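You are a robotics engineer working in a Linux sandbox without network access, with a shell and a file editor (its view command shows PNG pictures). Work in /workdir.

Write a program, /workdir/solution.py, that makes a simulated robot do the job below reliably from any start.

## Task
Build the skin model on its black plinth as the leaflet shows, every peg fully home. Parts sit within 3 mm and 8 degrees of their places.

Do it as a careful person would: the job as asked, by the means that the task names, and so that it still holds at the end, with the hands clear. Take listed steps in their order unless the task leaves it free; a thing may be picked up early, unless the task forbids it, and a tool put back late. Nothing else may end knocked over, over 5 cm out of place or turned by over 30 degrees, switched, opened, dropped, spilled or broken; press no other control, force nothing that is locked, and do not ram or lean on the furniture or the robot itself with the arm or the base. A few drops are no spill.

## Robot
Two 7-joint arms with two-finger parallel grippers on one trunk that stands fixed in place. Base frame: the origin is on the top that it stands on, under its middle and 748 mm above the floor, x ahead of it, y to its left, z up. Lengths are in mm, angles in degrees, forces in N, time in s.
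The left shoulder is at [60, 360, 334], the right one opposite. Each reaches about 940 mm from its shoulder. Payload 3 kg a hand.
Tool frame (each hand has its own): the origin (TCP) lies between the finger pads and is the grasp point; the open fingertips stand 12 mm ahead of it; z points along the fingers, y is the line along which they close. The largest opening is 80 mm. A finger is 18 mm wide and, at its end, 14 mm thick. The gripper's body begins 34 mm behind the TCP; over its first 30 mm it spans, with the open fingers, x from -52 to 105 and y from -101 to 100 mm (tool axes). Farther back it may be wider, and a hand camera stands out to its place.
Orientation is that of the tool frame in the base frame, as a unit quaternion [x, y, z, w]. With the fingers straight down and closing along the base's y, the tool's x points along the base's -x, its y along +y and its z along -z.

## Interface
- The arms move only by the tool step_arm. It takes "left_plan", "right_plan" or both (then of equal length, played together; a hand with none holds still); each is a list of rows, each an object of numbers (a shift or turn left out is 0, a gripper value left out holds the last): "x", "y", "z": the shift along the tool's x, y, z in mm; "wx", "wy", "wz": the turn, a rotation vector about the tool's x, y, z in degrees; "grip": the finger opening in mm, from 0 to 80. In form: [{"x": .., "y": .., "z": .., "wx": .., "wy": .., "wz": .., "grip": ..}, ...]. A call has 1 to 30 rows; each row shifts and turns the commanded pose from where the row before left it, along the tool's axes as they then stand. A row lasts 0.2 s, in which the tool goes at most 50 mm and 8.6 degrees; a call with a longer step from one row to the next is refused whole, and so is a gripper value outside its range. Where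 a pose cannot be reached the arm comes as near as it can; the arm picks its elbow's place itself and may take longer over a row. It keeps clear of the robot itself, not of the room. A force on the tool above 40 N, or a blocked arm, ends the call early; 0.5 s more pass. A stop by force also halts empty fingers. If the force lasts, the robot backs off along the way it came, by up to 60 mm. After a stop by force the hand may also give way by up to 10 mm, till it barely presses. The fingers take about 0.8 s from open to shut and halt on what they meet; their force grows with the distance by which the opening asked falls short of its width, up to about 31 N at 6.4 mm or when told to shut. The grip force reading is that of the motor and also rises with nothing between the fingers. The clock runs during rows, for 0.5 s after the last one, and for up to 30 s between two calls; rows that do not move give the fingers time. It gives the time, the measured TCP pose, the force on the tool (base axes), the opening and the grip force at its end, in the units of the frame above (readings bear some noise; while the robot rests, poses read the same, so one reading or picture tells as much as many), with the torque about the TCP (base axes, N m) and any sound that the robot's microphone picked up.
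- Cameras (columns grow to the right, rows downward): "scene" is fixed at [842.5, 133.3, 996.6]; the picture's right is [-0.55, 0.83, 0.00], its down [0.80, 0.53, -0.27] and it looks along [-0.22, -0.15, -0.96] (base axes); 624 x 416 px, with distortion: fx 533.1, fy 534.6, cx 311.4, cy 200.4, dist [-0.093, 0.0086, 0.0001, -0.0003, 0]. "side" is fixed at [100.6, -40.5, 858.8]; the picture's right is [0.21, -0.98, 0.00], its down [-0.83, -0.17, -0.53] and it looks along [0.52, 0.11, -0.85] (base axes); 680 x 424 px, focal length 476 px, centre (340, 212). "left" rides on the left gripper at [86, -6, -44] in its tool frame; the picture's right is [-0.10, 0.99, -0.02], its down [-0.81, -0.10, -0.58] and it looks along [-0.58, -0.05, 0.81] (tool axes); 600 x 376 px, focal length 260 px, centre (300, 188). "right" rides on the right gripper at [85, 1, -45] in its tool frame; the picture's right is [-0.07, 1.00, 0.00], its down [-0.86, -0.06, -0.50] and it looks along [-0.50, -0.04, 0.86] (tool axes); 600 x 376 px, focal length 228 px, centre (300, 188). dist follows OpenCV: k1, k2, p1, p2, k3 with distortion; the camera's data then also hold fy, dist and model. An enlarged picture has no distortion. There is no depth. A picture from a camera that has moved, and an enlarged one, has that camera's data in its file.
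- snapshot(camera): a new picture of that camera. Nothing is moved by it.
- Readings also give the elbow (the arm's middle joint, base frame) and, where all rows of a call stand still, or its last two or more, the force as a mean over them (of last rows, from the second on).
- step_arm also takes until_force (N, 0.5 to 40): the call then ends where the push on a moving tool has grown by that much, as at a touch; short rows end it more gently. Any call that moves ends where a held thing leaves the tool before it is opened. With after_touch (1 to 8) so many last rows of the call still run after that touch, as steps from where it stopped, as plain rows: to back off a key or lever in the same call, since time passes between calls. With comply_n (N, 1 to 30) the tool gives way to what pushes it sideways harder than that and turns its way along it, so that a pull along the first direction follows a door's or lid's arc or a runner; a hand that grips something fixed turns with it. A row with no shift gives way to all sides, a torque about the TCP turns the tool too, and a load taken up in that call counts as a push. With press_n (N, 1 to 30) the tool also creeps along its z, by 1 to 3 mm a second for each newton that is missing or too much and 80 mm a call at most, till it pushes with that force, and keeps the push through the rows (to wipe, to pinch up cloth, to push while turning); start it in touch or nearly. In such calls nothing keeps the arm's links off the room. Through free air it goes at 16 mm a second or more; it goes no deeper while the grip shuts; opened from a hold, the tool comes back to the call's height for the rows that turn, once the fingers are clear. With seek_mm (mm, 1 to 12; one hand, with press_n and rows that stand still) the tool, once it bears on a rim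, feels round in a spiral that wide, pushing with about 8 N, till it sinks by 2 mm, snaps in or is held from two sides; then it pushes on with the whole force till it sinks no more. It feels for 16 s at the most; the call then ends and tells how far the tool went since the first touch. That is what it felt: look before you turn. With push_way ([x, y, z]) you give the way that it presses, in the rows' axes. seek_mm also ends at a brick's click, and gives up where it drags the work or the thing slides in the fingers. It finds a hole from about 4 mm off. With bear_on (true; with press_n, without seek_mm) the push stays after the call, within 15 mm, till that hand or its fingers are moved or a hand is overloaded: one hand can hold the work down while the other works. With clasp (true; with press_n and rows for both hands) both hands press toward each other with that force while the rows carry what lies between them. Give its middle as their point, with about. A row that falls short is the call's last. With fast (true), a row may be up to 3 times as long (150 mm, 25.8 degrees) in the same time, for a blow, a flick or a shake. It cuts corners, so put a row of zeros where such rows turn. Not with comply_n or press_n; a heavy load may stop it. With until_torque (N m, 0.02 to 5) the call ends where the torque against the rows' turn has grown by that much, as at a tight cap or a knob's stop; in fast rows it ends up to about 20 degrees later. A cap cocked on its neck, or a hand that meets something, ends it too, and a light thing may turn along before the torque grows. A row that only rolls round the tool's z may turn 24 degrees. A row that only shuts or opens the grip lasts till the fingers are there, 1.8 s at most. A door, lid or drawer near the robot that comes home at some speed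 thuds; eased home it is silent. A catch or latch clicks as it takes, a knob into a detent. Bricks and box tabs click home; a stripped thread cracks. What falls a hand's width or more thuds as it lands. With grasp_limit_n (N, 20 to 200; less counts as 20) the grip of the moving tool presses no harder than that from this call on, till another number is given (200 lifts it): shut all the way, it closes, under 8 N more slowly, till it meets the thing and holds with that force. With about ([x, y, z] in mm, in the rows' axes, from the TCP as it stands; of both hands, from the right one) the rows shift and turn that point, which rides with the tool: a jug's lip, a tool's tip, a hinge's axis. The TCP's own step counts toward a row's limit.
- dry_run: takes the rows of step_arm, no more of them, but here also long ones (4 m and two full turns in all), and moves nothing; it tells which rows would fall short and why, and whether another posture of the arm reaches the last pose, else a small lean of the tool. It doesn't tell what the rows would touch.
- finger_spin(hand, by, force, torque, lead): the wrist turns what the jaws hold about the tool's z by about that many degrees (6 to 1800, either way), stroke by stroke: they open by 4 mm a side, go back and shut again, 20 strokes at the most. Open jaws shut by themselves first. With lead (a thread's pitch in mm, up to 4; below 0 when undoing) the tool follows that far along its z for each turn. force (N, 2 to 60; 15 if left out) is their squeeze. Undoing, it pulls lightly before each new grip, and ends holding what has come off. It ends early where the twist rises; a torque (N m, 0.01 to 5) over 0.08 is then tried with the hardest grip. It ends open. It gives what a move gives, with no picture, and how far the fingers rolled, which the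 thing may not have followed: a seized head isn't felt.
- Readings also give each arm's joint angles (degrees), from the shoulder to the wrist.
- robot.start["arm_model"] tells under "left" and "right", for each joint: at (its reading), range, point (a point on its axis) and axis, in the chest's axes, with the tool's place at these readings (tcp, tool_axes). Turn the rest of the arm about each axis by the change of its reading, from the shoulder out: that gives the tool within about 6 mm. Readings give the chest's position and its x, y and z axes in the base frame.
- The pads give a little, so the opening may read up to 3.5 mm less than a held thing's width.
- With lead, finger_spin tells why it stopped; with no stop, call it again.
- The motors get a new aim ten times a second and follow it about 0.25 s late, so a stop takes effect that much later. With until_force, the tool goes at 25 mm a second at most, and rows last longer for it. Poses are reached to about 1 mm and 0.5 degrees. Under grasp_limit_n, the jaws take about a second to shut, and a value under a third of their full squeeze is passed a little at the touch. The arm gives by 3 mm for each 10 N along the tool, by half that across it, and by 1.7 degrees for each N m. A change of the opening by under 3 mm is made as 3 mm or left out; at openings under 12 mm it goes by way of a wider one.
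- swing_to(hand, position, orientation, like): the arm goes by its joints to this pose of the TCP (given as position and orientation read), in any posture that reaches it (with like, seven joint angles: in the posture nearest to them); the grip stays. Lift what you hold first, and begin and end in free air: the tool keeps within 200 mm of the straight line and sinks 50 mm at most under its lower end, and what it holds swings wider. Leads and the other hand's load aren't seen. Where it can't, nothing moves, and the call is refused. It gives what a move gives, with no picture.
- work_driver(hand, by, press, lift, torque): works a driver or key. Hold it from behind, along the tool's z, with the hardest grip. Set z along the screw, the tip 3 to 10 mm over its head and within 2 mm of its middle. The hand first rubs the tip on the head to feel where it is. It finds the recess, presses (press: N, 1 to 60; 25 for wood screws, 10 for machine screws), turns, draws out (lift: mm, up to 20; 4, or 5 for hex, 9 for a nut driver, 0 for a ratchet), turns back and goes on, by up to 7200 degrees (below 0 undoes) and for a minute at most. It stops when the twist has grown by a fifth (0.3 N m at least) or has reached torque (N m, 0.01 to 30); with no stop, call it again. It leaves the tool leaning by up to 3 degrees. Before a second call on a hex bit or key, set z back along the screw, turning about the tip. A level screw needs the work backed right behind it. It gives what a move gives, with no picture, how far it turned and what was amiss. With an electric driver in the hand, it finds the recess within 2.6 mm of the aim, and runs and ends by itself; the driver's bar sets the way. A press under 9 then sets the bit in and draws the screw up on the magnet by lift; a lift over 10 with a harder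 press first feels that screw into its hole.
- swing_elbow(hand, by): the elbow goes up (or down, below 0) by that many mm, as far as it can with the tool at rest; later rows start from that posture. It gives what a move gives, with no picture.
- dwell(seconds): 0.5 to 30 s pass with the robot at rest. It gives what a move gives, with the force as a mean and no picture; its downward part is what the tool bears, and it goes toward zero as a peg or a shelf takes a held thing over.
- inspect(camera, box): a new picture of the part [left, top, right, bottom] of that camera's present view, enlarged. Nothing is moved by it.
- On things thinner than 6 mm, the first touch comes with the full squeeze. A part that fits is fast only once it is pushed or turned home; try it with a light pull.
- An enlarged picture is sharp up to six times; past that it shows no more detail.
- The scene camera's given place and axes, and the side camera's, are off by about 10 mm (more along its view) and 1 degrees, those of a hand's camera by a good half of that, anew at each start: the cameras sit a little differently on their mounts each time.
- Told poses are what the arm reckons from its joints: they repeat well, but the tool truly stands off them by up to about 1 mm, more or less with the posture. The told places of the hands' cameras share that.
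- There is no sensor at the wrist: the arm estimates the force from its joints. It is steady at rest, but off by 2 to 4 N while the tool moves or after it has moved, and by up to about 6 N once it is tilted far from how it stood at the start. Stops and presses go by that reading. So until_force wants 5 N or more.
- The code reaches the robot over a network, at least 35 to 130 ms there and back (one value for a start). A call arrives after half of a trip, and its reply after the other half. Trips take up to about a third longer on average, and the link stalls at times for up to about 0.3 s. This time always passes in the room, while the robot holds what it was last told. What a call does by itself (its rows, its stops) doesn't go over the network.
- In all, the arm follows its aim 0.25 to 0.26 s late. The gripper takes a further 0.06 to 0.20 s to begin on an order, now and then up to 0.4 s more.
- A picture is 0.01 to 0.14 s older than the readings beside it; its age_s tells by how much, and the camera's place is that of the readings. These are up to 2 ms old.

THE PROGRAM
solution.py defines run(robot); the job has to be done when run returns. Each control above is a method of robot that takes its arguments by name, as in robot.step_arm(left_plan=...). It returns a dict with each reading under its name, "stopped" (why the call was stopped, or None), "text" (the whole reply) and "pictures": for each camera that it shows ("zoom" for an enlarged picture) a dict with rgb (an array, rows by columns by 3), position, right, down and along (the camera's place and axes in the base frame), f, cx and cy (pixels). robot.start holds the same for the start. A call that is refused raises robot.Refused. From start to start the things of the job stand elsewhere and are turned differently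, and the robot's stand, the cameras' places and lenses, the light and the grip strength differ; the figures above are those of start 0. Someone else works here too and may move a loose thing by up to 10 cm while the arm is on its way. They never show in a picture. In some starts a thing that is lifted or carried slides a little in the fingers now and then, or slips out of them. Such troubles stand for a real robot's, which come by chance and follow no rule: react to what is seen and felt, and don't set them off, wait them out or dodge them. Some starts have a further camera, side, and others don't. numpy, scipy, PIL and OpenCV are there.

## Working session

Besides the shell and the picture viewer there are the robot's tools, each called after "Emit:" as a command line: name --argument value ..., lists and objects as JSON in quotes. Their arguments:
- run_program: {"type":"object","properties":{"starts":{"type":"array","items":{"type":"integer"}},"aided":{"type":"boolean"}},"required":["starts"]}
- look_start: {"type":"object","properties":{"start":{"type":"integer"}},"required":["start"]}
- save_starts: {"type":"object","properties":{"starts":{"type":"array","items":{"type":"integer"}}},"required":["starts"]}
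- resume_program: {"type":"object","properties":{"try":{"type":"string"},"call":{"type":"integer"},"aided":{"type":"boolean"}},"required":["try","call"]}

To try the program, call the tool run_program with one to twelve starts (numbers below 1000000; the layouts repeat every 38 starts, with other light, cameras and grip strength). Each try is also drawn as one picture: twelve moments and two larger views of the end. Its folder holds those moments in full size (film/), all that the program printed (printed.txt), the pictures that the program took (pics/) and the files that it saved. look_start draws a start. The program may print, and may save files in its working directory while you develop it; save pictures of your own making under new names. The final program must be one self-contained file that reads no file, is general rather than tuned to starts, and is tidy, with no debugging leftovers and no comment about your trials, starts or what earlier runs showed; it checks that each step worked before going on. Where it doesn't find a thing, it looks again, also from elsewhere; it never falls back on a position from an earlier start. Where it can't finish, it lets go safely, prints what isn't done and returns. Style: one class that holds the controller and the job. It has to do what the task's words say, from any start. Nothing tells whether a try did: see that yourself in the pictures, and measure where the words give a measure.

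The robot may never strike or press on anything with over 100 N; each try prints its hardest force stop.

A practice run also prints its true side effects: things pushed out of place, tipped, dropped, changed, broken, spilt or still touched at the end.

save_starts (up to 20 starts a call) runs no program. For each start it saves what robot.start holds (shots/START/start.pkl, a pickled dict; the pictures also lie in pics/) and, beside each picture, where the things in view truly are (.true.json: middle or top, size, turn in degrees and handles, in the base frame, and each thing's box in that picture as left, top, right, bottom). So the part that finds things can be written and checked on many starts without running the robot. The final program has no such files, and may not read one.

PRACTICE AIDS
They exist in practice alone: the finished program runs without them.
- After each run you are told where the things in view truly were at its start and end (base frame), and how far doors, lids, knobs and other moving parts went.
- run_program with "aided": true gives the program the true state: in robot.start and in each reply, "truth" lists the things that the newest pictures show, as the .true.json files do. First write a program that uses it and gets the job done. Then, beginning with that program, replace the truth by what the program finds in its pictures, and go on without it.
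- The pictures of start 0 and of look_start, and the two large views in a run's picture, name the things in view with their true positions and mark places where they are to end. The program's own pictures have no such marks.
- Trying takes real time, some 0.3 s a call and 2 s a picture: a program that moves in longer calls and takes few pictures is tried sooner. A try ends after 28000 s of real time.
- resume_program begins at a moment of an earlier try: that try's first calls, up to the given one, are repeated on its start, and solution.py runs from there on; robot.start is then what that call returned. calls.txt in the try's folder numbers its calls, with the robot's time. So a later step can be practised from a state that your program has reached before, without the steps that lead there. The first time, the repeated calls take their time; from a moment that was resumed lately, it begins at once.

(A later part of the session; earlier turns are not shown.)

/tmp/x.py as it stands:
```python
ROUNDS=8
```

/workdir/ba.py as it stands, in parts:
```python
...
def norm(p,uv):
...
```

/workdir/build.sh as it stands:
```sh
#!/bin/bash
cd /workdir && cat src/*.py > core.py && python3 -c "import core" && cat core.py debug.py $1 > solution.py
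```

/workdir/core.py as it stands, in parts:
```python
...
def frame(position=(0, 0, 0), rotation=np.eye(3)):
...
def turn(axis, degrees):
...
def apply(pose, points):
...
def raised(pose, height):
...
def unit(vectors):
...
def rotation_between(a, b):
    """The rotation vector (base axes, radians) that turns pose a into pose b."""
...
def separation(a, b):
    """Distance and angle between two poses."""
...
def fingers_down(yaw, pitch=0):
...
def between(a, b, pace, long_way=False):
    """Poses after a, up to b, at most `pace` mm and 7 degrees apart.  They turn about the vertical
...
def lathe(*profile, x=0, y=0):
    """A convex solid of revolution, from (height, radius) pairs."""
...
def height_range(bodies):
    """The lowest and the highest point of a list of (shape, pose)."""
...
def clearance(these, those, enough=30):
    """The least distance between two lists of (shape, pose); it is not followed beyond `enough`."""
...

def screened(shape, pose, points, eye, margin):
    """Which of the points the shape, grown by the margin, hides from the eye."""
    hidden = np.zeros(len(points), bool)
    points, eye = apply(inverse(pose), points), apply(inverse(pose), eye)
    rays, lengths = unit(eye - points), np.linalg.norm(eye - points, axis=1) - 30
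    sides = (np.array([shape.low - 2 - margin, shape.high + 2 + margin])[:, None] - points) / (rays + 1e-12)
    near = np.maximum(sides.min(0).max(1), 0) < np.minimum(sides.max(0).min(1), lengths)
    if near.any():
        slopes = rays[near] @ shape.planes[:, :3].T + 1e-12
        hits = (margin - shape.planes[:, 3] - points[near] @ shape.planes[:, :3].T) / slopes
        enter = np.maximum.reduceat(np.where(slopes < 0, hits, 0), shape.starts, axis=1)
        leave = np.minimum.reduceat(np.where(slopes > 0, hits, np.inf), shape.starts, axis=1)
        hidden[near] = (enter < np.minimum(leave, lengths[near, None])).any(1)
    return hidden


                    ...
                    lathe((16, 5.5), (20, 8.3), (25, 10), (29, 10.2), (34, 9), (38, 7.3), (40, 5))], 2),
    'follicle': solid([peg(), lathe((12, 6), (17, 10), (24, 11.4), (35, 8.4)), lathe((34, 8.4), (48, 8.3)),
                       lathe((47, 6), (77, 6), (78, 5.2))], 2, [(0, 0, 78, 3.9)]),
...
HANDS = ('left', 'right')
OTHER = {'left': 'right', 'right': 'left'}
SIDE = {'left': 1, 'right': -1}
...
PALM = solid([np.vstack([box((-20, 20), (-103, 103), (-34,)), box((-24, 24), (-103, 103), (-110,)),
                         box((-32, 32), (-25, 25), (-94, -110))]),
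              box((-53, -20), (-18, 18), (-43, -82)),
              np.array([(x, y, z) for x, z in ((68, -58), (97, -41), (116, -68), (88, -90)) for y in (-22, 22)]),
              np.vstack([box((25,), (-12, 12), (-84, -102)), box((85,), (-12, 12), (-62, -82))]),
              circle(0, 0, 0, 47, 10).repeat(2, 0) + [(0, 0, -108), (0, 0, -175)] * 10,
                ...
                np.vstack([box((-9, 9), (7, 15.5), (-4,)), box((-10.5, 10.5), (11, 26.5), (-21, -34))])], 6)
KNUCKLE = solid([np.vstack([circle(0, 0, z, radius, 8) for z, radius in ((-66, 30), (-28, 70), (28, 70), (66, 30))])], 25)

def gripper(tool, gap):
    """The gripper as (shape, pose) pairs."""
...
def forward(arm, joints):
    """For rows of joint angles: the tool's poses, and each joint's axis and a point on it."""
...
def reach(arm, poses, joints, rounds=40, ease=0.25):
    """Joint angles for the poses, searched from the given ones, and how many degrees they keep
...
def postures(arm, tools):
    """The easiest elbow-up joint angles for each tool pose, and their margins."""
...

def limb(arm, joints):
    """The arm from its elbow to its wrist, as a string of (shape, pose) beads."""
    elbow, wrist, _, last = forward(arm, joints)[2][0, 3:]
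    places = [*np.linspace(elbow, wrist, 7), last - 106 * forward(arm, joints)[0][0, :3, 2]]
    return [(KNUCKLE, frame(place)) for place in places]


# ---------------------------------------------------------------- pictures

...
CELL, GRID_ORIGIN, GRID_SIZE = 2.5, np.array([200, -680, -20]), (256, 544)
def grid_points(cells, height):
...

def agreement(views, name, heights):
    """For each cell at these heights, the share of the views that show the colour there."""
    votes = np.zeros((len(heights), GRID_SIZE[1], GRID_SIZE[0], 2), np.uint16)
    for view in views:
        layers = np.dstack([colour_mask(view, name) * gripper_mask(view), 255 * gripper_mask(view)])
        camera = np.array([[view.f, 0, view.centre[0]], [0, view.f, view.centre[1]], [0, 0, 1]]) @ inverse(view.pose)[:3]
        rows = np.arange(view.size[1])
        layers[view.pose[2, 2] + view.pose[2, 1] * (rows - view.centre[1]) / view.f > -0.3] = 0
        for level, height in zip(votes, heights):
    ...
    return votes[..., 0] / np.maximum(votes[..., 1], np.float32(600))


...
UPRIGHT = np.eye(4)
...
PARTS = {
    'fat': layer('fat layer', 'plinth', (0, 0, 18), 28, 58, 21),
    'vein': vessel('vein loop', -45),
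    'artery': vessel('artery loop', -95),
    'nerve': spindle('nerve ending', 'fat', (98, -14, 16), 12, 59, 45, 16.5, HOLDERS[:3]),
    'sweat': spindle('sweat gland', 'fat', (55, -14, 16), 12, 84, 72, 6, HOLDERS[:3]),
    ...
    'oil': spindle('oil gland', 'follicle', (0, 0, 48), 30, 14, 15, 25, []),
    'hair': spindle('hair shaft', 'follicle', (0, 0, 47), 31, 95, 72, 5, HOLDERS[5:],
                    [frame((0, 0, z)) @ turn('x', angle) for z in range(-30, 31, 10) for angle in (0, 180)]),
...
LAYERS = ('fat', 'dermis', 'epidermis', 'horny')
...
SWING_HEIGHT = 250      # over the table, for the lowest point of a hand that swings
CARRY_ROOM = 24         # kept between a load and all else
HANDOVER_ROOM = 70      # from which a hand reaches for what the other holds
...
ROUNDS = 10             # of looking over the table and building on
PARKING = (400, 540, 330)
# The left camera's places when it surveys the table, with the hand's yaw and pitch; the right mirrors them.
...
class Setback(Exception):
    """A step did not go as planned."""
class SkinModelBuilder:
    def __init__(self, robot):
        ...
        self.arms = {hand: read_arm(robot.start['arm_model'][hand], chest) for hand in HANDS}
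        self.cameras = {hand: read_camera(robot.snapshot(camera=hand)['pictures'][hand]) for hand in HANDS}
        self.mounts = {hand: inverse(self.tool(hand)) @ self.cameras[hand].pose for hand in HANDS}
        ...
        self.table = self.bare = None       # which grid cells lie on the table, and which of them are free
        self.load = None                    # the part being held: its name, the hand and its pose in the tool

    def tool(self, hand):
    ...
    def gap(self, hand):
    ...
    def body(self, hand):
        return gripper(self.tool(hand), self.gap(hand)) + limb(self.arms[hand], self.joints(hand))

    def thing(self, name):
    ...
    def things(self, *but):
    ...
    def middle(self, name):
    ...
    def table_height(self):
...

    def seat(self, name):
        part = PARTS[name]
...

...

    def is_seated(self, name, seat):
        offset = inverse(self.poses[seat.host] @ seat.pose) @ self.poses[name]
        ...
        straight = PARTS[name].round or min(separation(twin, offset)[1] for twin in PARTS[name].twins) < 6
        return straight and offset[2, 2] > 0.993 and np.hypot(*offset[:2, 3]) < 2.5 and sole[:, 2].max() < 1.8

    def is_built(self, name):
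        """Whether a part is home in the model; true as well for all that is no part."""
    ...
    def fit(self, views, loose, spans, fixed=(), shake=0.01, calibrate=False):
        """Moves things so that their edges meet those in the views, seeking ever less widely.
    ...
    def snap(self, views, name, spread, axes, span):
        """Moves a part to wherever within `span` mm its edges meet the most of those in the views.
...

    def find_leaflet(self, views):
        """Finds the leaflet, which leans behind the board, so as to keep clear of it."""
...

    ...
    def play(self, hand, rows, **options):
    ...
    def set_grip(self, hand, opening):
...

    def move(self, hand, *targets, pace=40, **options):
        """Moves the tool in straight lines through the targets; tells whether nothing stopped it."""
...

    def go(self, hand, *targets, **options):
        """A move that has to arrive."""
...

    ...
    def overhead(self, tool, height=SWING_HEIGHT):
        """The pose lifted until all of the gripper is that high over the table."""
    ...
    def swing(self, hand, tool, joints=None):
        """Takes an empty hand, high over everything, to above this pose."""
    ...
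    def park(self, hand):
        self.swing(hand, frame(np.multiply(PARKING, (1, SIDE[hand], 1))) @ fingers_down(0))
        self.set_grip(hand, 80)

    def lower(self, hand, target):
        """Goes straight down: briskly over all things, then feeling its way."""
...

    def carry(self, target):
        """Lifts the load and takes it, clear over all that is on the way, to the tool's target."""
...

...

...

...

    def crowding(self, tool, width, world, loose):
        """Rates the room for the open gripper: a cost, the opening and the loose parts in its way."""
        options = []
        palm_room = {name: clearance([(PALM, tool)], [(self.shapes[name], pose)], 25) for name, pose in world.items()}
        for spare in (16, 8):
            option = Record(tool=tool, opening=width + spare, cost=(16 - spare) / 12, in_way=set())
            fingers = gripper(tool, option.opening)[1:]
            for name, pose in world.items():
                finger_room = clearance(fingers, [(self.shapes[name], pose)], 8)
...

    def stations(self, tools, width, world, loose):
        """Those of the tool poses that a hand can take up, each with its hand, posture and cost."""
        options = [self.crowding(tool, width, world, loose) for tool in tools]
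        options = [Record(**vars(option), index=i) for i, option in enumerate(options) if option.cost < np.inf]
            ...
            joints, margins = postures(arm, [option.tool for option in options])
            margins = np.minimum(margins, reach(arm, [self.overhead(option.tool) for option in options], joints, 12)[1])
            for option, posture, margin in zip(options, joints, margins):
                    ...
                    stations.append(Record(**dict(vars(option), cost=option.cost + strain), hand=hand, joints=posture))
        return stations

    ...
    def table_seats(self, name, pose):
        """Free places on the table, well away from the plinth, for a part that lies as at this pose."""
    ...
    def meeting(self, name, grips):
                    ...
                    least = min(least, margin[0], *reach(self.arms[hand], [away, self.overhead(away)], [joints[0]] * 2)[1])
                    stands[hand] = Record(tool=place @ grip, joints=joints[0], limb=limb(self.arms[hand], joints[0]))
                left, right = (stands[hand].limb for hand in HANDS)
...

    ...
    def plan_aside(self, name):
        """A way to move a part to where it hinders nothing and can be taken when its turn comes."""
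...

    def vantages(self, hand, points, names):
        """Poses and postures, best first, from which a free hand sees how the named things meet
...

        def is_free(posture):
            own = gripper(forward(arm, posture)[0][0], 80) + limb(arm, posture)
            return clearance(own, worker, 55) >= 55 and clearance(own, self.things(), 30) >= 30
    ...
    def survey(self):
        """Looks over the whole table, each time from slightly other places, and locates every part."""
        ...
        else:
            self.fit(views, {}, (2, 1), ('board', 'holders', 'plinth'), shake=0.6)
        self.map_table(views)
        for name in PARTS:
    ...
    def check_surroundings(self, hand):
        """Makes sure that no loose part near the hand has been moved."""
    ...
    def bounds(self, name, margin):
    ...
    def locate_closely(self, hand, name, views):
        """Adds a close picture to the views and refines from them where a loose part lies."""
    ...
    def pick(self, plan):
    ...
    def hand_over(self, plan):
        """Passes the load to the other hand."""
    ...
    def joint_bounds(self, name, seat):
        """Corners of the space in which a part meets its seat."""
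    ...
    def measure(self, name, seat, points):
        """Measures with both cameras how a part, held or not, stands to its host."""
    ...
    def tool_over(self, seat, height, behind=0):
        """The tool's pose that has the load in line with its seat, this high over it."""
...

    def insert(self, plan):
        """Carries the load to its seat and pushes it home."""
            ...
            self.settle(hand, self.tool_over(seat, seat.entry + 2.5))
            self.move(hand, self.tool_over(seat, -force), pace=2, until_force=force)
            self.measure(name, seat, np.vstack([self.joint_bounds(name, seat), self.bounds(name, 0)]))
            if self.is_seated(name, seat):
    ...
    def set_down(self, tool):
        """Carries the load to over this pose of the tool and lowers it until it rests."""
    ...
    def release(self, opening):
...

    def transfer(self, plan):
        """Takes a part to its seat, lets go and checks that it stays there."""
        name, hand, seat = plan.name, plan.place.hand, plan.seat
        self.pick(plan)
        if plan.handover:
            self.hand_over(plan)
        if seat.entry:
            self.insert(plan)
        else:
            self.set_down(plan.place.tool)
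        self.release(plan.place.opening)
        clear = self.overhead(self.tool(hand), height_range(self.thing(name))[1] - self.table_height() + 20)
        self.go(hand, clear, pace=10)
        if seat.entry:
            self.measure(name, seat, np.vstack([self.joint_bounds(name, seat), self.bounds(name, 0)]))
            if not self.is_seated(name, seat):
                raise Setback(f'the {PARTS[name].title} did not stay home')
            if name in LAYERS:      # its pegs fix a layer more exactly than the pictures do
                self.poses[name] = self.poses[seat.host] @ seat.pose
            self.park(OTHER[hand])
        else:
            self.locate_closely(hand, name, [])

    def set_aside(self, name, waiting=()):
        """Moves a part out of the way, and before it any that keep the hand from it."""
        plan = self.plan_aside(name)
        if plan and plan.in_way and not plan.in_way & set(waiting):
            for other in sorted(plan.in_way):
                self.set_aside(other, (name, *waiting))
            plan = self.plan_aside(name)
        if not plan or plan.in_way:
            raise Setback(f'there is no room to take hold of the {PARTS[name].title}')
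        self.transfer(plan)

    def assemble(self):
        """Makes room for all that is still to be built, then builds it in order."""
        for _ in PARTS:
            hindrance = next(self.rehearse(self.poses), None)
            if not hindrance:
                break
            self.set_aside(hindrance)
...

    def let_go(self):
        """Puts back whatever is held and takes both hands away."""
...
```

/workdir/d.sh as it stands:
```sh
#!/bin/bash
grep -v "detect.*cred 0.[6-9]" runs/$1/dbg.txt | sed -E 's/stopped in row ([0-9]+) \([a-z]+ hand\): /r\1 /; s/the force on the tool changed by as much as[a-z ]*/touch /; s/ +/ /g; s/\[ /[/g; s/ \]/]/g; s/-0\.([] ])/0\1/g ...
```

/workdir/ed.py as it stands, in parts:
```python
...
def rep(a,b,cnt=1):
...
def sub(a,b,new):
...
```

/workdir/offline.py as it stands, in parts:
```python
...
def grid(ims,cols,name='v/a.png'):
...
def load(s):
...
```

```bash
cd /workdir; cat offline.py; cat t2.py; cat par.sh; ls runs | tail -30
```

```text
import pickle,cv2,numpy as np,time
from PIL import Image
import core as K
from tr import truth
np.set_printoptions(precision=2,suppress=True,linewidth=200)
TN={'fat':'fat layer','dermis':'dermis block','epidermis':'epidermis layer','horny':'horny layer','artery':'artery loop','vein':'vein loop','sweat':'sweat gland','nerve':'nerve ending','follicle':'hair follicle','oil':'oil gland','hair':'hair shaft','plinth':'model plinth'}
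def tposes(s):
    T=truth(s); sc=T['model plinth']['size'][0]/270; out={}
    for n,m in TN.items():
        t=T[m]
        if t['tilt']<8: out[n]=K.frame(t['centre'])@K.turn('z',t['yaw'])@K.frame(-sc*K.SHAPES[n].middle)
    out['board']=out['holders']=out['plinth']@K.frame((0,40*sc,0))
    return out,sc
def grid(ims,cols,name='v/a.png'):
    ims=list(ims)
    while len(ims)%cols: ims.append(ims[0]*0)
    Image.fromarray(np.vstack([np.hstack(ims[i:i+cols]) for i in range(0,len(ims),cols)]).astype(np.uint8)).save(name)
class Fake:
    def __init__(s,n): s.start=pickle.load(open(f'shots/{n}/start.pkl','rb'))
    def snapshot(s,camera): return s.start
def load(s):
    B=K.SkinModelBuilder(Fake(s)); V=[]
    for p in pickle.load(open(f'runs/010_start{s}/log.pkl','rb'))[1:]:
        B.state.update(p['st']); V.append(B.as_view(p['cam'],p))
    return B,V
def err(B,n,t):
    P=B.poses[n]; c=B.middle(n); yaw=np.degrees(np.arctan2(P[1,0],P[0,0])); tilt=np.degrees(np.arccos(P[2,2]))
    m=180 if n in('vein','artery') else 360
    dy=(yaw-t['yaw']+m/2)%m-m/2 if n in('vein','artery','fat','dermis','epidermis','horny','plinth') else 0
    return np.r_[c-t['centre'],dy,tilt-t['tilt']]
def draw(B,v,names=None,k=2,span=1.5):
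    im=cv2.resize(v.rgb,None,fx=k,fy=k,interpolation=cv2.INTER_CUBIC)
    for n in names or B.poses:
        m=B.edges_of(v,n,span)
        if m is None: continue
        ok=m.strength*np.exp(-(m.offset/np.hypot(.6,.7*m.pixel))**4)>.5
        for q,o in zip(K.project(v,m.points)[0],ok): cv2.circle(im,tuple(((q+.5)*k-.5).round().astype(int)),1,(0,255,0) if o else (255,0,255),-1)
    return im

def world(s):
    B=K.SkinModelBuilder(Fake(s)); T=truth(s); tp,sc=tposes(s); B.rescale(sc); B.poses=tp
    for n in K.PARTS:
        t=T[TN[n]]
        if n not in tp:
            R=K.turn('z',t['yaw'])@K.turn('x',t['tilt'] if t['tilt']>45 else 0); tp[n]=K.frame(t['centre'])@R@K.frame(-sc*K.SHAPES[n].middle)
    tp['table']=K.frame((0,0,tp['plinth'][2,3]-8*sc))
    l=[t for k,t in T.items() if 'leaflet' in k]
    c=l[0]['centre'] if l else (220,0)
    tp['leaflet']=K.frame((c[0]+100,c[1],tp['table'][2,3]))
    g=K.grid_points(np.argwhere(np.ones(K.GRID_SIZE[::-1])),0); B.table=B.bare=((abs(g[:,1])<490)&(g[:,0]<tp['board'][0,3]+175)).reshape(K.GRID_SIZE[::-1])
    if os.path.exists(f'w/{s}.pkl'): B.poses,sc,B.table,B.bare=pickle.load(open(f'w/{s}.pkl','rb')); B.rescale(sc)
    return B
def pdesc(p):
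    if not p: return None
    g=K.inverse(p.pose)@p.pick.tool
    return '%s %s c%.1f x%.0f z%.0f p%.0f o%.0f/%.0f %s'%(p.name,p.pick.hand[0]+'>'*bool(p.handover)+'R'*bool(p.way.slack),getattr(p,'cost',0),g[0,3],g[2,3],np.degrees(np.arccos(np.clip(-g[2,2],-1,1))),p.pick.opening-p.way.width,p.place.opening-p.way.width,p.in_way or '')
import glob,copy,os
class Run:
    def __init__(s,d):
        s.d=d=glob.glob(f'runs/{d}')[0]; s.meta,s.marks=pickle.load(open(d+'/meta.pkl','rb')); s.start=pickle.load(open(d+'/start.pkl','rb'))
        s.files=sorted((f for f in glob.glob(d+'/pics/*.png')),key=lambda f:int(os.path.basename(f).split('_')[0]))[-len(s.meta):]
        s.B=K.SkinModelBuilder(s)
    def snapshot(s,camera): return Fake(0).start
    def at(s,i,mem=None):
        m=copy.deepcopy(mem or s.meta[i][2]); s.B.state.update(m.pop('state')); vars(s.B).update(m); s.B.rescale(s.B.scale)
        for k in s.marks:
            if k[1]<=i: s.B.table,s.B.bare=k[3:5]
        return s.B
    def view(s,i):
        s.at(i); h,p,_=s.meta[i]; return s.B.as_view(h,dict(p,rgb=np.array(Image.open(s.files[i]).convert('RGB'))))
    def views(s,a,b):
        V=[s.view(i) for i in range(a,b)]; return s.at(a),V
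def remeasure(R,i,name,seat=None):
    V=[R.view(i),R.view(i+1)]; B=R.at(i); it=iter(V); B.look=lambda *a: next(it); seat=seat or B.seat(name); p=B.poses[name]
    try: B.measure(name,seat,None)
    except K.Setback as e: print(e)
    del B.look
    d=lambda a,b:np.r_[(K.inverse(a)@b)[:3,3],np.degrees(K.rotation_between(K.UPRIGHT,K.inverse(a)@b))].round(1)
    print(i,name,d(p,B.poses[name]),d(B.poses[seat.host]@seat.pose,B.poses[name]),'%.2f'%B.credibility(V,name))
    return B,V
import re
def meas_list(R):
    out=[]; name=None
    for l in open(R.d+'/dbg.txt'):
        m=re.search(r'PLAN (\w+)->(\w+)',l)
        if m: name,host=m.groups()
        m=re.search(r'#(\d+) +meas',l)
        if m and host!='holders': out.append((name,int(m.group(1))-2))
    return out
from offline import *
import sys
for s in map(int,sys.argv[1:]):
    B=world(s); t=time.time(); out=[]
    def tr(p):
        B.poses[p.name]=B.poses[p.seat.host]@p.seat.pose
        aside=p.seat.host in('table','holders')
        if aside or p.cost>5.9: out.append(pdesc(p)+('->%s'%B.middle(p.name)[:2].round() if aside else ''))
    B.transfer=tr
    try: B.assemble()
    except K.Setback as e: out.append('FAIL '+str(e))
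    print(s,'%.0fs'%(time.time()-t),'; '.join(out))
#!/bin/bash
export OMP_NUM_THREADS=1 OPENBLAS_NUM_THREADS=1
f=$1; shift; printf '%s\n' "$@" | xargs -P2 -I{} sh -c "python3 $f {} > /tmp/par_{}.txt 2>&1"; for s in "$@"; do cat /tmp/par_$s.txt; done
003_start16
004_start16
005_start16
006_start16
007_start16
008_start16
009_start16
010_start10
010_start11
010_start12
010_start16
010_start3
010_start4
010_start6
010_start7
011_start0
011_start4
012_start0
012_start4
013_start0
013_start2
013_start4
013_start5
014_start0
014_start11
014_start16
014_start6
014_start7
014_start8
015_start2
```

View /workdir/start0/pics/000_scene.png

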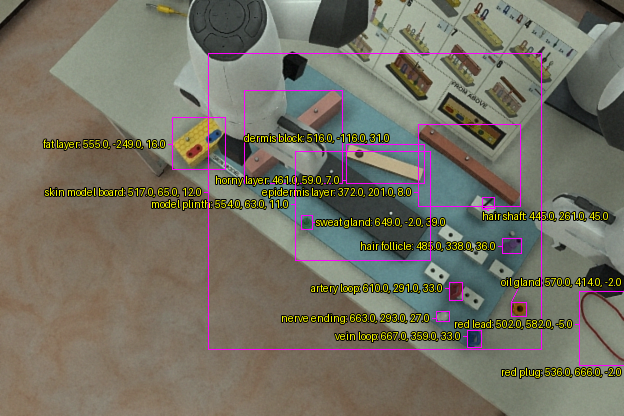

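```bash
cd /workdir && ls runs/014_start8; grep -h "SETBACK" runs/01[1-4]*/dbg.txt | sed -E 's/^ *[0-9]+ +[0-9]+ #[0-9]+ //' | sort | uniq -c | sort -rn | cut -c1-330; ./d.sh 014_start8 | grep -B3 -m1 refused; ./d.sh 014_start16 | grep -B3 -m1 refused; tail -3 runs/014_start6/calls.txt | cut -c1-250
```

```text
calls.txt
dbg.txt
film
film.png
meta.pkl
pics
printed.txt
solution.py
start.pkl
     15 SETBACK a move was refused: it found no way there; nothing moved
      7 SETBACK the hair follicle is not to be seen
      6 SETBACK the left hand fell short of its aim
      4 SETBACK there is no room to take hold of the epidermis layer
      4 SETBACK the hair follicle did not stay home
      4 SETBACK the fat layer is not to be seen
      3 SETBACK there is no room to take hold of the dermis block
      2 SETBACK the oil gland does not go home
      2 SETBACK the hair follicle slipped out of the fingers
      2 SETBACK the fingers did not close on the epidermis layer
      1 SETBACK the sweat gland slipped out of the fingers
      1 SETBACK the oil gland slipped out of the fingers
      1 SETBACK the horny layer slipped out of the fingers
      1 SETBACK the horny layer does not go home
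      1 SETBACK the hair shaft does not show where it should be
      1 SETBACK the hair shaft did not stay home
      1 SETBACK the fingers met something beside the epidermis layer
      1 SETBACK the fat layer slipped out of the fingers
      1 SETBACK the fat layer is no longer where it was
      1 SETBACK the epidermis layer is no longer where it was
      1 SETBACK the dermis block does not go home
#97 meas [-.2 -.6 -.7 -.2 .5 -1.4] seat [-.2 -.1 -1.1 -.1 .8 -1.4] .67
#99 meas [-.4 -.1 2.6 .1 -.1 0] seat [-.5 -.2 1.5 0 .7 -1.4] .75
#99 PLAN oil->follicle r c1.6 x0 z15 p0 o40/40 [318.4 350.7 5.4]
#99 SETBACK a move was refused: it found no way there; nothing moved
#69 meas [.1 -.2 -1.4 -.2 0 .6] seat [.1 -.6 -1 -.1 .1 .5] .85
#71 meas [.2 .1 -.1 -.5 .1 -.1] seat [.3 -.5 -1.1 -.6 .2 .5] .87
#71 PLAN artery->fat r c1.4 x0 z64 p0 o23/23 [395.7 347.6 34.2]
#71 SETBACK a move was refused: it found no way there; nothing moved
963 1400.1 s swing_to
964 1400.2 s snapshot
965 1403.3 s swing_to
```

```bash
cd /workdir && ./d.sh 014_start6 | grep -v "meas\|close\|watch\|grasp\|touch" | tail -62
```

```text
#181 still vein True .33
#181 still artery True .28
#181 still nerve False .16
#181 still hair False .05
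#181 still dermis False .28
#181 still epidermis True .42
#181 still horny True .43
#181 detect nerve [409.5 115.4 10.2] up .08 cred .57
#181 surveyed; missing [] next 'nerve'
#181 PLAN nerve->fat l c9.2 x13 z44 p90 o32/32 [409.5 115.4 10.2]
#193 PLAN oil->follicle l c9.0 x6 z14 p78 o40/40 [481.9 209.5 13.9]
#215 SETBACK the oil gland does not go home
#215 survey
#231 still vein True .31
#231 still artery True .25
#231 still nerve True .46
#231 still oil False .30
#231 still epidermis True .41
#231 still horny True .42
#231 surveyed; missing [] next 'oil'
#231 PLAN oil->follicle l c9.3 x6 z14 p78 o40/40 [476.5 210.3 13.3]
#249 PLAN hair->follicle r c0.9 x0 z68 p0 o21/21 [387.6 256.2 46.2]
#261 PLAN dermis->fat l c4.1 x-17 z55 p12 o42/42 [503.7 -94.4 35.4]
#283 SETBACK the dermis block does not go home
#283 SETBACK the left hand fell short of its aim
#283 survey
#299 still vein True .32
#299 still artery True .24
#299 still nerve True .46
#299 still sweat True .45
#299 still follicle True .32
#299 still oil True .42
#299 still dermis False .07
#299 still epidermis True .36
#299 still horny True .32
#299 surveyed; missing [] next 'dermis'
#299 SETBACK there is no room to take hold of the dermis block
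#299 survey
#315 still vein True .25
#315 still artery True .26
#315 still nerve True .43
#315 still sweat True .46
#315 still follicle True .34
#315 still oil True .45
#315 still hair True .42
#315 still epidermis True .47
#315 still horny True .37
#315 surveyed; missing [] next 'dermis'
#315 SETBACK there is no room to take hold of the dermis block
#315 survey
#331 still vein True .27
#331 still artery True .28
#331 still nerve True .43
#331 still sweat True .45
#331 still follicle True .36
#331 still oil True .50
#331 still hair True .41
#331 still epidermis True .39
#331 still horny True .34
#331 surveyed; missing [] next 'dermis'
#331 SETBACK there is no room to take hold of the dermis block
#331 end
```

```bash
cd /workdir && grep -i "dry\|reach\|short" runs/015_start2/dbg.txt runs/015_start2/printed.txt | cut -c1-400; cat /tmp/e.py
```

```text
runs/015_start2/printed.txt:{'stopped': None, 'text': "left hand would fall short: row 3, 4 (row 3: the arm would meet the robot's body; short by 30.0 mm and 0.0 degrees; no clear posture reaches the last pose from here)", 'pictures': {}}
def _asm(s):
    r=s.robot
    d=r.dry_run(left_plan=[dict(x=20,y=-200),dict(x=100),dict(x=100),dict(z=200)]); print({k:v for k,v in d.items() if not k.startswith(('left','right','chest'))})
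    for n,hand,dv,f in (('horny','left',(0,60,0),8),('dermis','right',(0,-30,0),8)):
        P=s.poses[n]; yaw=np.degrees(np.arctan2(P[1,0],P[0,0]))
        top=apply(P,(0,0,PARTS[n].height*s.scale))
        T=[frame(top+(0,0,12))@fingers_down(yaw+a) for a in (90,270)]
        J,m=postures(s.arms[hand],T); T=T[m.argmax()]
        if n=='horny':
            s.swing(hand,T); s.set_grip(hand,0); s.lower(hand,raised(T,5)); s.move(hand,raised(T,-8),pace=2,until_force=6)
            for dv in ((0,40,0),(-12,0,0)):
                s.move(hand,frame(dv)@s.tool(hand),pace=5,press_n=8); print(s.state['stopped'],s.state[hand+'_ft_force'],s.tool(hand)[:3,3])
            print(s.state['text'][:300])
        else:
            side=P[:3,1]*np.sign(P[1,1]); A=frame(side*40+(0,0,-9))@T
            s.swing(hand,A); s.set_grip(hand,0); s.lower(hand,A); s.move(hand,frame(-side*50)@A,pace=4)
        s.park(hand)
    s.survey(); raise KeyboardInterrupt
def _build(s):
    s.let_go(); s.survey()
    try: _asm(s)
    except KeyboardInterrupt: pass
Debug.build=_build
```

```bash
cd /workdir && cp -r src /tmp/src_ctx5 && cat > a.py <<'EOF'
from ed import *
# --- geometry
rep('''def screened(shape, pose, points, eye, margin):''','''def crossing(shape, points, rays, margin):
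    """How far along the rays from the points each piece of the shape, grown by the margin, begins and ends."""
    slopes = rays @ shape.planes[:, :3].T + 1e-12
    hits = (margin - shape.planes[:, 3] - points @ shape.planes[:, :3].T) / slopes
    return (np.maximum.reduceat(np.where(slopes < 0, hits, 0), shape.starts, axis=1),
            np.minimum.reduceat(np.where(slopes > 0, hits, np.inf), shape.starts, axis=1))


def screened(shape, pose, points, eye, margin):''')
sub('''        slopes = rays[near] @''','''        hidden[near] =''','''        enter, leave = crossing(shape, points[near], rays[near], margin)
''')
sub('def limb(arm, joints):',None,'''def limb(arm, joints):
    """The arm from its foot to its hand as a string of (shape, pose) beads, of which WRIST are the last."""
    (tool,), (axes,), ((shoulder, _, _, elbow, wrist, _, last),) = forward(arm, joints)
    bulge = -62 * np.sign(shoulder[1]) * axes[5]
    places = [*np.linspace(shoulder * (1, 1, 0), shoulder, 4), *np.linspace(shoulder, elbow, 5)[1:-1], *np.linspace(elbow, wrist, 7),
              (3 * wrist + elbow) / 4 + bulge, wrist + bulge, last - 106 * tool[:3, 2]]
    return [(KNUCKLE, frame(place)) for place in places]
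''')
rep('''KNUCKLE = ''','''WRIST = slice(-7, None)
KNUCKLE = ''')
rep('''def agreement(views, name, heights):''','''def look_up(grid, points):
    """The values of a grid over the table at these points."""
    x, y = np.moveaxis(np.clip((points - GRID_ORIGIN)[..., :2] / CELL + 0.5, 0, np.subtract(GRID_SIZE, 1)).astype(int), -1, 0)
    return grid[y, x]


def skyline(bodies, margin):
    """For each cell, the height of the (shape, pose) pairs there, all grown by the margin."""
    heights = np.full(GRID_SIZE[::-1], -99.0)
    spots = grid_points(np.argwhere(heights), -99)
    for shape, pose in bodies:
        near = np.flatnonzero(np.hypot(*(spots - apply(pose, shape.middle)).T[:2]) < shape.radius + 2 * margin)
        enter, leave = crossing(shape, apply(inverse(pose), spots[near]), pose[2, :3], margin)
        heights.flat[near] = np.maximum(heights.flat[near], np.where(enter < leave, leave, 0).max(1) - 99)
    return heights


def agreement(views, name, heights):''')
rep("(0, 0, 47), 31, 95","(0, 0, 48), 30, 95")
rep("lathe((12, 6), (17, 10), (24, 11.4), (35, 8.4))","lathe((12, 6), (17, 10), (20, 10.9), (24, 11.4), (35, 8.4))")
rep("CARRY_ROOM = 24 ","CARRY_ROOM = 18 ")
rep("PARKING = (400, 540, 330)","PARKING = {hand: frame((400, 540 * SIDE[hand], 330)) @ fingers_down(0) for hand in HANDS}")
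rep("self.swing(hand, frame(np.multiply(PARKING, (1, SIDE[hand], 1))) @ fingers_down(0))","self.swing(hand, PARKING[hand])")
rep('''        self.cameras = {''','''        self.parked = {hand: gripper(PARKING[hand], 80) + limb(arm, postures(arm, [PARKING[hand]])[0])
                       for hand, arm in self.arms.items()}
        self.cameras = {''')
rep('''        self.load = None                    #''','''        self.failures = []                  # the hands' stations in steps that went wrong
        self.load = None                    #''')
rep('''    def seat(self, name):''','''    def inland(self):
        """For each grid cell, how far it lies from the table's edge."""
        return ndimage.distance_transform_edt(self.table) * CELL

    def seat(self, name):''')

# --- moving
sub('''    def move(self, hand, *targets''','''    def go(self''','''    def rows(self, hand, poses):
        poses = [self.tool(hand), *poses]
        steps = [inverse(a) @ b for a, b in zip(poses, poses[1:])]
        steps = [np.r_[step[:3, 3], np.degrees(rotation_between(UPRIGHT, step))].tolist() for step in steps]
        return [dict(zip(('x', 'y', 'z', 'wx', 'wy', 'wz'), step)) for step in steps]

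    def move(self, hand, *targets, pace=40, **options):
        """Moves the tool in straight lines through the targets; tells whether nothing stopped it."""
        poses = [pose for a, b in zip([self.tool(hand), *targets], targets) for pose in between(a, b, pace)]
        return self.play(hand, self.rows(hand, poses), **options)

''')
sub('''    def carry(self, target):''',None,'''    def routes(self, target):
        """Ways for the loaded hand to the target, just clear over all things.  The first bend so as to
        keep the load low and away from the table's edge."""
        hand, name, inland = self.load.hand, self.load.name, self.inland()
        ground = skyline(self.things(name), CARRY_ROOM)
        bodies = gripper(UPRIGHT, self.gap(hand)) + [(self.shapes[name], self.load.pose)]
        skin = np.vstack([apply(pose, shape.skin) for shape, pose in bodies])

        def bent(line, bend):
            poses, bows = line.copy(), np.arange(1, len(bend) + 1)
            poses[:, :2, 3] += np.sin(np.outer(np.linspace(0, np.pi, len(line)), bows)) / bows @ bend
            points = skin @ np.swapaxes(poses[:, :3, :3], 1, 2) + poses[:, None, :3, 3]
            heights = poses[:, 2, 3] + (look_up(ground, points) - points[..., 2]).max(1)
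            heights[[0, -1]] = np.maximum(heights, line[:, 2, 3])[[0, -1]]
            heights = np.minimum(np.maximum.accumulate(heights), np.maximum.accumulate(heights[::-1])[::-1])
            poses[:, 2, 3] = ndimage.maximum_filter1d(heights, 3)
            places = (np.array([line[0], *poses, target]) @ self.load.pose @ frame(self.shapes[name].middle))[:, :3, 3]
            risk = 0.12 + np.exp(-look_up(inland, places) / (1.5 * np.maximum(places[:, 2] - self.table_height(), 1)))
            return Record(cost=np.linalg.norm(np.diff(places, axis=0), axis=1) @ (risk[1:] + risk[:-1]), bend=bend, poses=poses)

        for long_way in (False, True):
            line = np.array([self.tool(hand)] + between(self.tool(hand), target, 16, long_way))
            plain = [bent(line, np.array([(x, 0), (0, 0), (0, 0)])) for x in (0, 60, -60, 120)]
            best = min(plain, key=lambda route: route.cost)
            for size in np.linspace(70, 5, 250):
                best = min(best, bent(line, best.bend + self.rng.normal(size=(3, 2)) * size), key=lambda route: route.cost)
            yield from (route.poses for route in [best, *plain])

    def can_follow(self, hand, route):
        joints, arm = [self.joints(hand)], self.arms[hand]
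        for pose in route:
            joints, margin = reach(arm, [pose], joints, 10)
            if margin[0] < 2 or clearance(limb(arm, joints)[WRIST], self.things(), 5) < 5:
                return False
        rows = self.rows(hand, route[::-1 - len(route) // 30][::-1])
        return 'would fall short' not in self.robot.dry_run(**{hand + '_plan': rows})['text']

    def carry(self, target):
        """Lifts the load and takes it, clear over all that is on the way, to the tool's target."""
        hand = self.load.hand
        route = next((route for route in self.routes(target) if self.can_follow(hand, route)), None)
        if route is None:
            raise Setback(f'there is no way to carry the {PARTS[self.load.name].title}')
        self.go(hand, raised(self.tool(hand), min(15, route[0][2, 3] - self.tool(hand)[2, 3])), until_force=12)
        self.go(hand, *route)
        if route[-1][2, 3] > target[2, 3] + 1:
            self.go(hand, target, until_force=10)
''')

# --- planning
rep('''            fingers = gripper(tool, option.opening)[1:]
''','''            sweep = [(0, option.opening), (0, width), (14, option.opening), (14, width)][:4 if tool[2, 2] > -0.9 else 2]
            fingers = [finger for lift, gap in sweep for finger in gripper(raised(tool, lift), gap)[1:]]
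''')
rep('Rates the room for the open gripper','Rates the room for the gripper, open and shut')
sub('''            margins = np.minimum(margins, reach(arm, [self.overhead(option.tool)''','''        return stations''','''            highs, high_margins = reach(arm, [self.overhead(option.tool) for option in options], joints, 12)
            for option, posture, high, margin in zip(options, joints, highs, np.minimum(margins, high_margins)):
                if margin > 6 and self.has_room(hand, posture, things) and self.has_room(hand, high, []):
                    cost = option.cost + max(0, 15 / margin - 0.6) + max(0, -SIDE[hand] * option.tool[1, 3]) / 300
                    cost += sum(failed.hand == hand and max(separation(failed.tool, option.tool)) < 28 for failed in self.failures)
                    stations.append(Record(**dict(vars(option), cost=cost), hand=hand, joints=posture))
''')
rep('''    def stations(self,''','''    def has_room(self, hand, joints, things):
        """Whether an arm in this posture keeps clear of the things and of the parked other arm."""
        beads = limb(self.arms[hand], joints)
        front = [(PALM, forward(self.arms[hand], joints)[0][0]), *beads[WRIST]]
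        return clearance(front[1:], things, 10) >= 10 and clearance(front, self.parked[OTHER[hand]], 50) >= 50

    def stations(self,''')
rep("limb=limb(self.arms[hand], joints[0]))","limb=limb(self.arms[hand], joints)[WRIST])")
rep("own = gripper(forward(arm, posture)[0][0], 80) + limb(arm, posture)","own = gripper(forward(arm, posture)[0][0], 80) + limb(arm, posture)[FOREARM]")
rep("WRIST = slice(-7, None)","FOREARM, WRIST = slice(-10, None), slice(-7, None)      # stretches of what limb() gives")
rep(", of which WRIST are the last","")
rep("limb(self.arms[hand], self.joints(hand))","limb(self.arms[hand], self.joints(hand))[FOREARM]")
rep('''    def vantages(self,''','''    def plan_drag(self, name):
        """A way to draw a part along by its top, with shut fingers, to where it has more room; or None."""
        shape, pose, inland = self.shapes[name], self.poses[name], self.inland()
        others = {other: place for other, place in self.poses.items() if other != name}
        spot = apply(pose, shape.corners[shape.corners[:, 1] > shape.high[1] - 0.1].mean(0) * (1, 0, 1))
        spot[2] = look_up(skyline(self.thing(name), 7), spot) - 7
        room = np.minimum(ndimage.distance_transform_edt(skyline(self.things(name), 2) < spot[2] + 20) * CELL, 150)
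        ways = [turn('z', angle)[:3, 0] for angle in range(0, 360, 10)]
        if PARTS[name].round and abs(pose[2, 2]) < 0.7:     # it would roll in any other direction
            ways = [unit(pose[:3, 2] * (sense, sense, 0)) for sense in (1, -1)]
        touch, shifts = clearance([(shape, raised(pose, 6))], self.things(name), 4) - 0.5, []
        for way in ways:
            for shift in np.outer(np.arange(10, 250, 10), way):
                if clearance([(shape, frame(shift) @ raised(pose, 6))], self.things(name), 4) < touch or look_up(inland, spot + shift) < 25:
                    break
                shifts.append((look_up(room, spot + shift) - look_up(room, spot) - np.linalg.norm(shift) / 10, shift))
        tools = [frame(spot) @ fingers_down(yaw, pitch) @ frame((0, 0, -14)) for pitch in (0, 25, -25) for yaw in range(0, 360, 15)]
        starts = self.stations(tools, 0, others, [], spares=[0])
        for gain, shift in sorted(shifts, key=lambda option: -option[0])[:20]:
            for start in sorted(starts, key=lambda start: start.cost + 20 * start.tool[2, 2]) if gain > 3 else ():
                path = between(start.tool, frame(shift) @ start.tool, 12)
                if sum(stand.hand == start.hand for stand in self.stations(path, 0, others, [], spares=[0])) == len(path):
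                    return Record(name=name, start=start, shift=shift)
        return None

    def vantages(self,''')
rep("def crowding(self, tool, width, world, loose):","def crowding(self, tool, width, world, loose, spares):")
rep("for spare in (16, 8):","for spare in spares:")
rep("def stations(self, tools, width, world, loose):","def stations(self, tools, width, world, loose, spares=(16, 8)):")
rep("self.crowding(tool, width, world, loose) for","self.crowding(tool, width, world, loose, spares) for")

# --- job
rep('''            self.fit(views, {}, (2, 1), ('board', 'holders', 'plinth'), shake=0.6)
''','''            self.follow_board(views)
''')
rep('''    def find_leaflet(self''','''    def follow_board(self, views):
        """Locates board and plinth anew, as both may slide; what is built goes with the plinth."""
        riders = {name: inverse(self.poses['plinth']) @ self.poses[name] for name in PARTS if self.is_built(name)}
        loose = {name: ((7, 7, 0.05, 0.01, 0.01, 2), frame(self.middle(name))) for name in ('board', 'holders', 'plinth')}
        for name, (spread, axes) in loose.items():
            self.snap(views, name, spread, axes, 14)
        self.fit(views, loose, (2, 1), shake=0.6)
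        self.poses.update({name: self.poses['plinth'] @ pose for name, pose in riders.items()})

    def find_leaflet(self''')
rep('''            self.move(hand, self.tool_over(seat, -force), pace=2, until_force=force)
''','''            if force > 10:
                self.feel_for_seat(seat)
            self.move(hand, raised(self.tool(hand), self.tool_over(seat, -force)[2, 3] - self.tool(hand)[2, 3]), pace=2, until_force=force)
''')
rep('''    def insert(self, plan):''','''    def feel_for_seat(self, seat):
        """Lowers the load and, if it comes to bear on the seat's rim, feels round for the way in."""
        hand = self.load.hand
        if not self.move(hand, self.tool_over(seat, seat.entry - 5), pace=2, until_force=6):
            self.play(hand, [{'z': 0}] * 5, press_n=8, seek_mm=3, push_way=(-self.tool(hand)[2, :3]).tolist())

    def insert(self, plan):''')
sub('''    def transfer(self, plan):''','''    def assemble(self):''','''    def transfer(self, plan):
        """Takes a part to its seat, lets go and checks that it stays there."""
        name, hand, seat = plan.name, plan.place.hand, plan.seat
        self.failures += [plan.pick, plan.place]
        self.pick(plan)
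        if plan.handover:
            self.hand_over(plan)
        if seat.entry:
            self.insert(plan)
        else:
            self.set_down(plan.place.tool)
        self.release(plan.place.opening)
        clear = self.overhead(self.tool(hand), height_range(self.thing(name))[1] - self.table_height() + 20)
        self.go(hand, clear, pace=10)
        if seat.entry:
            self.measure(name, seat, np.vstack([self.joint_bounds(name, seat), self.bounds(name, 0)]))
            if not self.is_seated(name, seat, 4):
                raise Setback(f'the {PARTS[name].title} did not stay home')
            goal = self.poses[seat.host] @ seat.pose        # the pegs fix this more exactly than the pictures do
            self.poses[name] = goal if name in LAYERS else raised(self.poses[name], (goal - self.poses[name])[2, 3])
            self.park(OTHER[hand])
        else:
            self.locate_closely(hand, name, [])
        del self.failures[-2:]

    def drag(self, plan):
        """Bears on a part's top with shut fingers and draws it along."""
        hand, tool = plan.start.hand, plan.start.tool
        self.failures.append(plan.start)
        self.park(OTHER[hand])
        self.swing(hand, tool, plan.start.joints)
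        self.check_surroundings(hand)
        self.set_grip(hand, 0)
        self.lower(hand, raised(tool, 6))
        if self.move(hand, raised(tool, -12), pace=2, until_force=6):
            raise Setback(f'the fingers did not meet the {PARTS[plan.name].title}')
        self.move(hand, frame(plan.shift) @ self.tool(hand), pace=5, press_n=7)
        self.park(hand)

    def set_aside(self, name, waiting=()):
        """Moves a part out of the way, and before it any that keep the hand from it."""
        plan = self.plan_aside(name)
        if plan and plan.in_way and not plan.in_way & set(waiting):
            return self.set_aside(min(plan.in_way), (name, *waiting))
        if plan and not plan.in_way:
            return self.transfer(plan)
        plan = self.plan_drag(name)
        if not plan:
            raise Setback(f'there is no room to take hold of the {PARTS[name].title}')
        self.drag(plan)
        self.survey()

''')
rep("def is_seated(self, name, seat):","def is_seated(self, name, seat, slack=1.8):")
rep("sole[:, 2].max() < 1.8","sole[:, 2].max() < slack")
sub('''    def let_go(self):''','''        self.load = None
        for hand in HANDS:''','''    def put_back(self):
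        """Sets the load down where it came from or on another free place, else on whatever lies under it."""
        name, hand, origin = self.load.name, self.load.hand, self.load.origin
        others = {other: pose for other, pose in self.poses.items() if other != name}
        spares = (self.poses['table'] @ seat.pose for seat in self.table_seats(name, origin))
        for spot in itertools.islice(itertools.chain([origin], spares), 12):
            tool = spot @ inverse(self.load.pose)
            if spot is origin or any(stand.hand == hand for stand in self.stations([tool], self.gap(hand), others, [])):
                with contextlib.suppress(Setback):
                    return self.set_down(tool)
                if not self.load:
                    return
        self.move(hand, raised(self.tool(hand), self.table_height() - self.middle(name)[2]), until_force=7)

    def let_go(self):
        """Puts back whatever is held and takes both hands away."""
        with contextlib.suppress(Setback):
            if self.load:
                self.put_back()
''')
EOF
python3 a.py && ./build.sh /tmp/x.py && time ./par.sh t2.py 0 6 8 16
```

```text
Traceback (most recent call last):
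  File "/workdir/t2.py", line 10, in <module>
    try: B.assemble()
         ~~~~~~~~~~^^
  File "/workdir/core.py", line 1652, in assemble
    self.set_aside(hindrance)
    ~~~~~~~~~~~~~~^^^^^^^^^^^
  File "/workdir/core.py", line 1643, in set_aside
    self.drag(plan)
    ~~~~~~~~~^^^^^^
  File "/workdir/core.py", line 1623, in drag
    self.park(OTHER[hand])
    ~~~~~~~~~^^^^^^^^^^^^^
  File "/workdir/core.py", line 1092, in park
    self.swing(hand, PARKING[hand])
    ~~~~~~~~~~^^^^^^^^^^^^^^^^^^^^^
  File "/workdir/core.py", line 1087, in swing
    if not self.command(self.robot.swing_to, hand=hand, position=tool[:3, 3].tolist(), like=like[0][0].tolist(),
                        ^^^^^^^^^^^^^^^^^^^
AttributeError: 'Fake' object has no attribute 'swing_to'
6 57s epidermis l c8.4 x-9 z29 p12 o16/16 ->[400. 492.]; horny l c3.2 x-0 z17 p25 o16/16 ->[396. 100.]; vein l c7.4 x6 z60 p70 o16/16 
8 104s sweat l c0.1 x0 z70 p0 o16/16 ->[487. 333.]; horny r c3.1 x0 z17 p0 o8/16 ->[ 493. -335.]; vein l c10.7 x0 z52 p78 o16/16 
16 90s horny l c4.9 x0 z17 p12 o8/16 ->[333. 416.]; epidermis l c5.9 x-18 z19 p25 o16/16 
real	2m28.292s
user	4m53.940s
sys	0m0.237s
```

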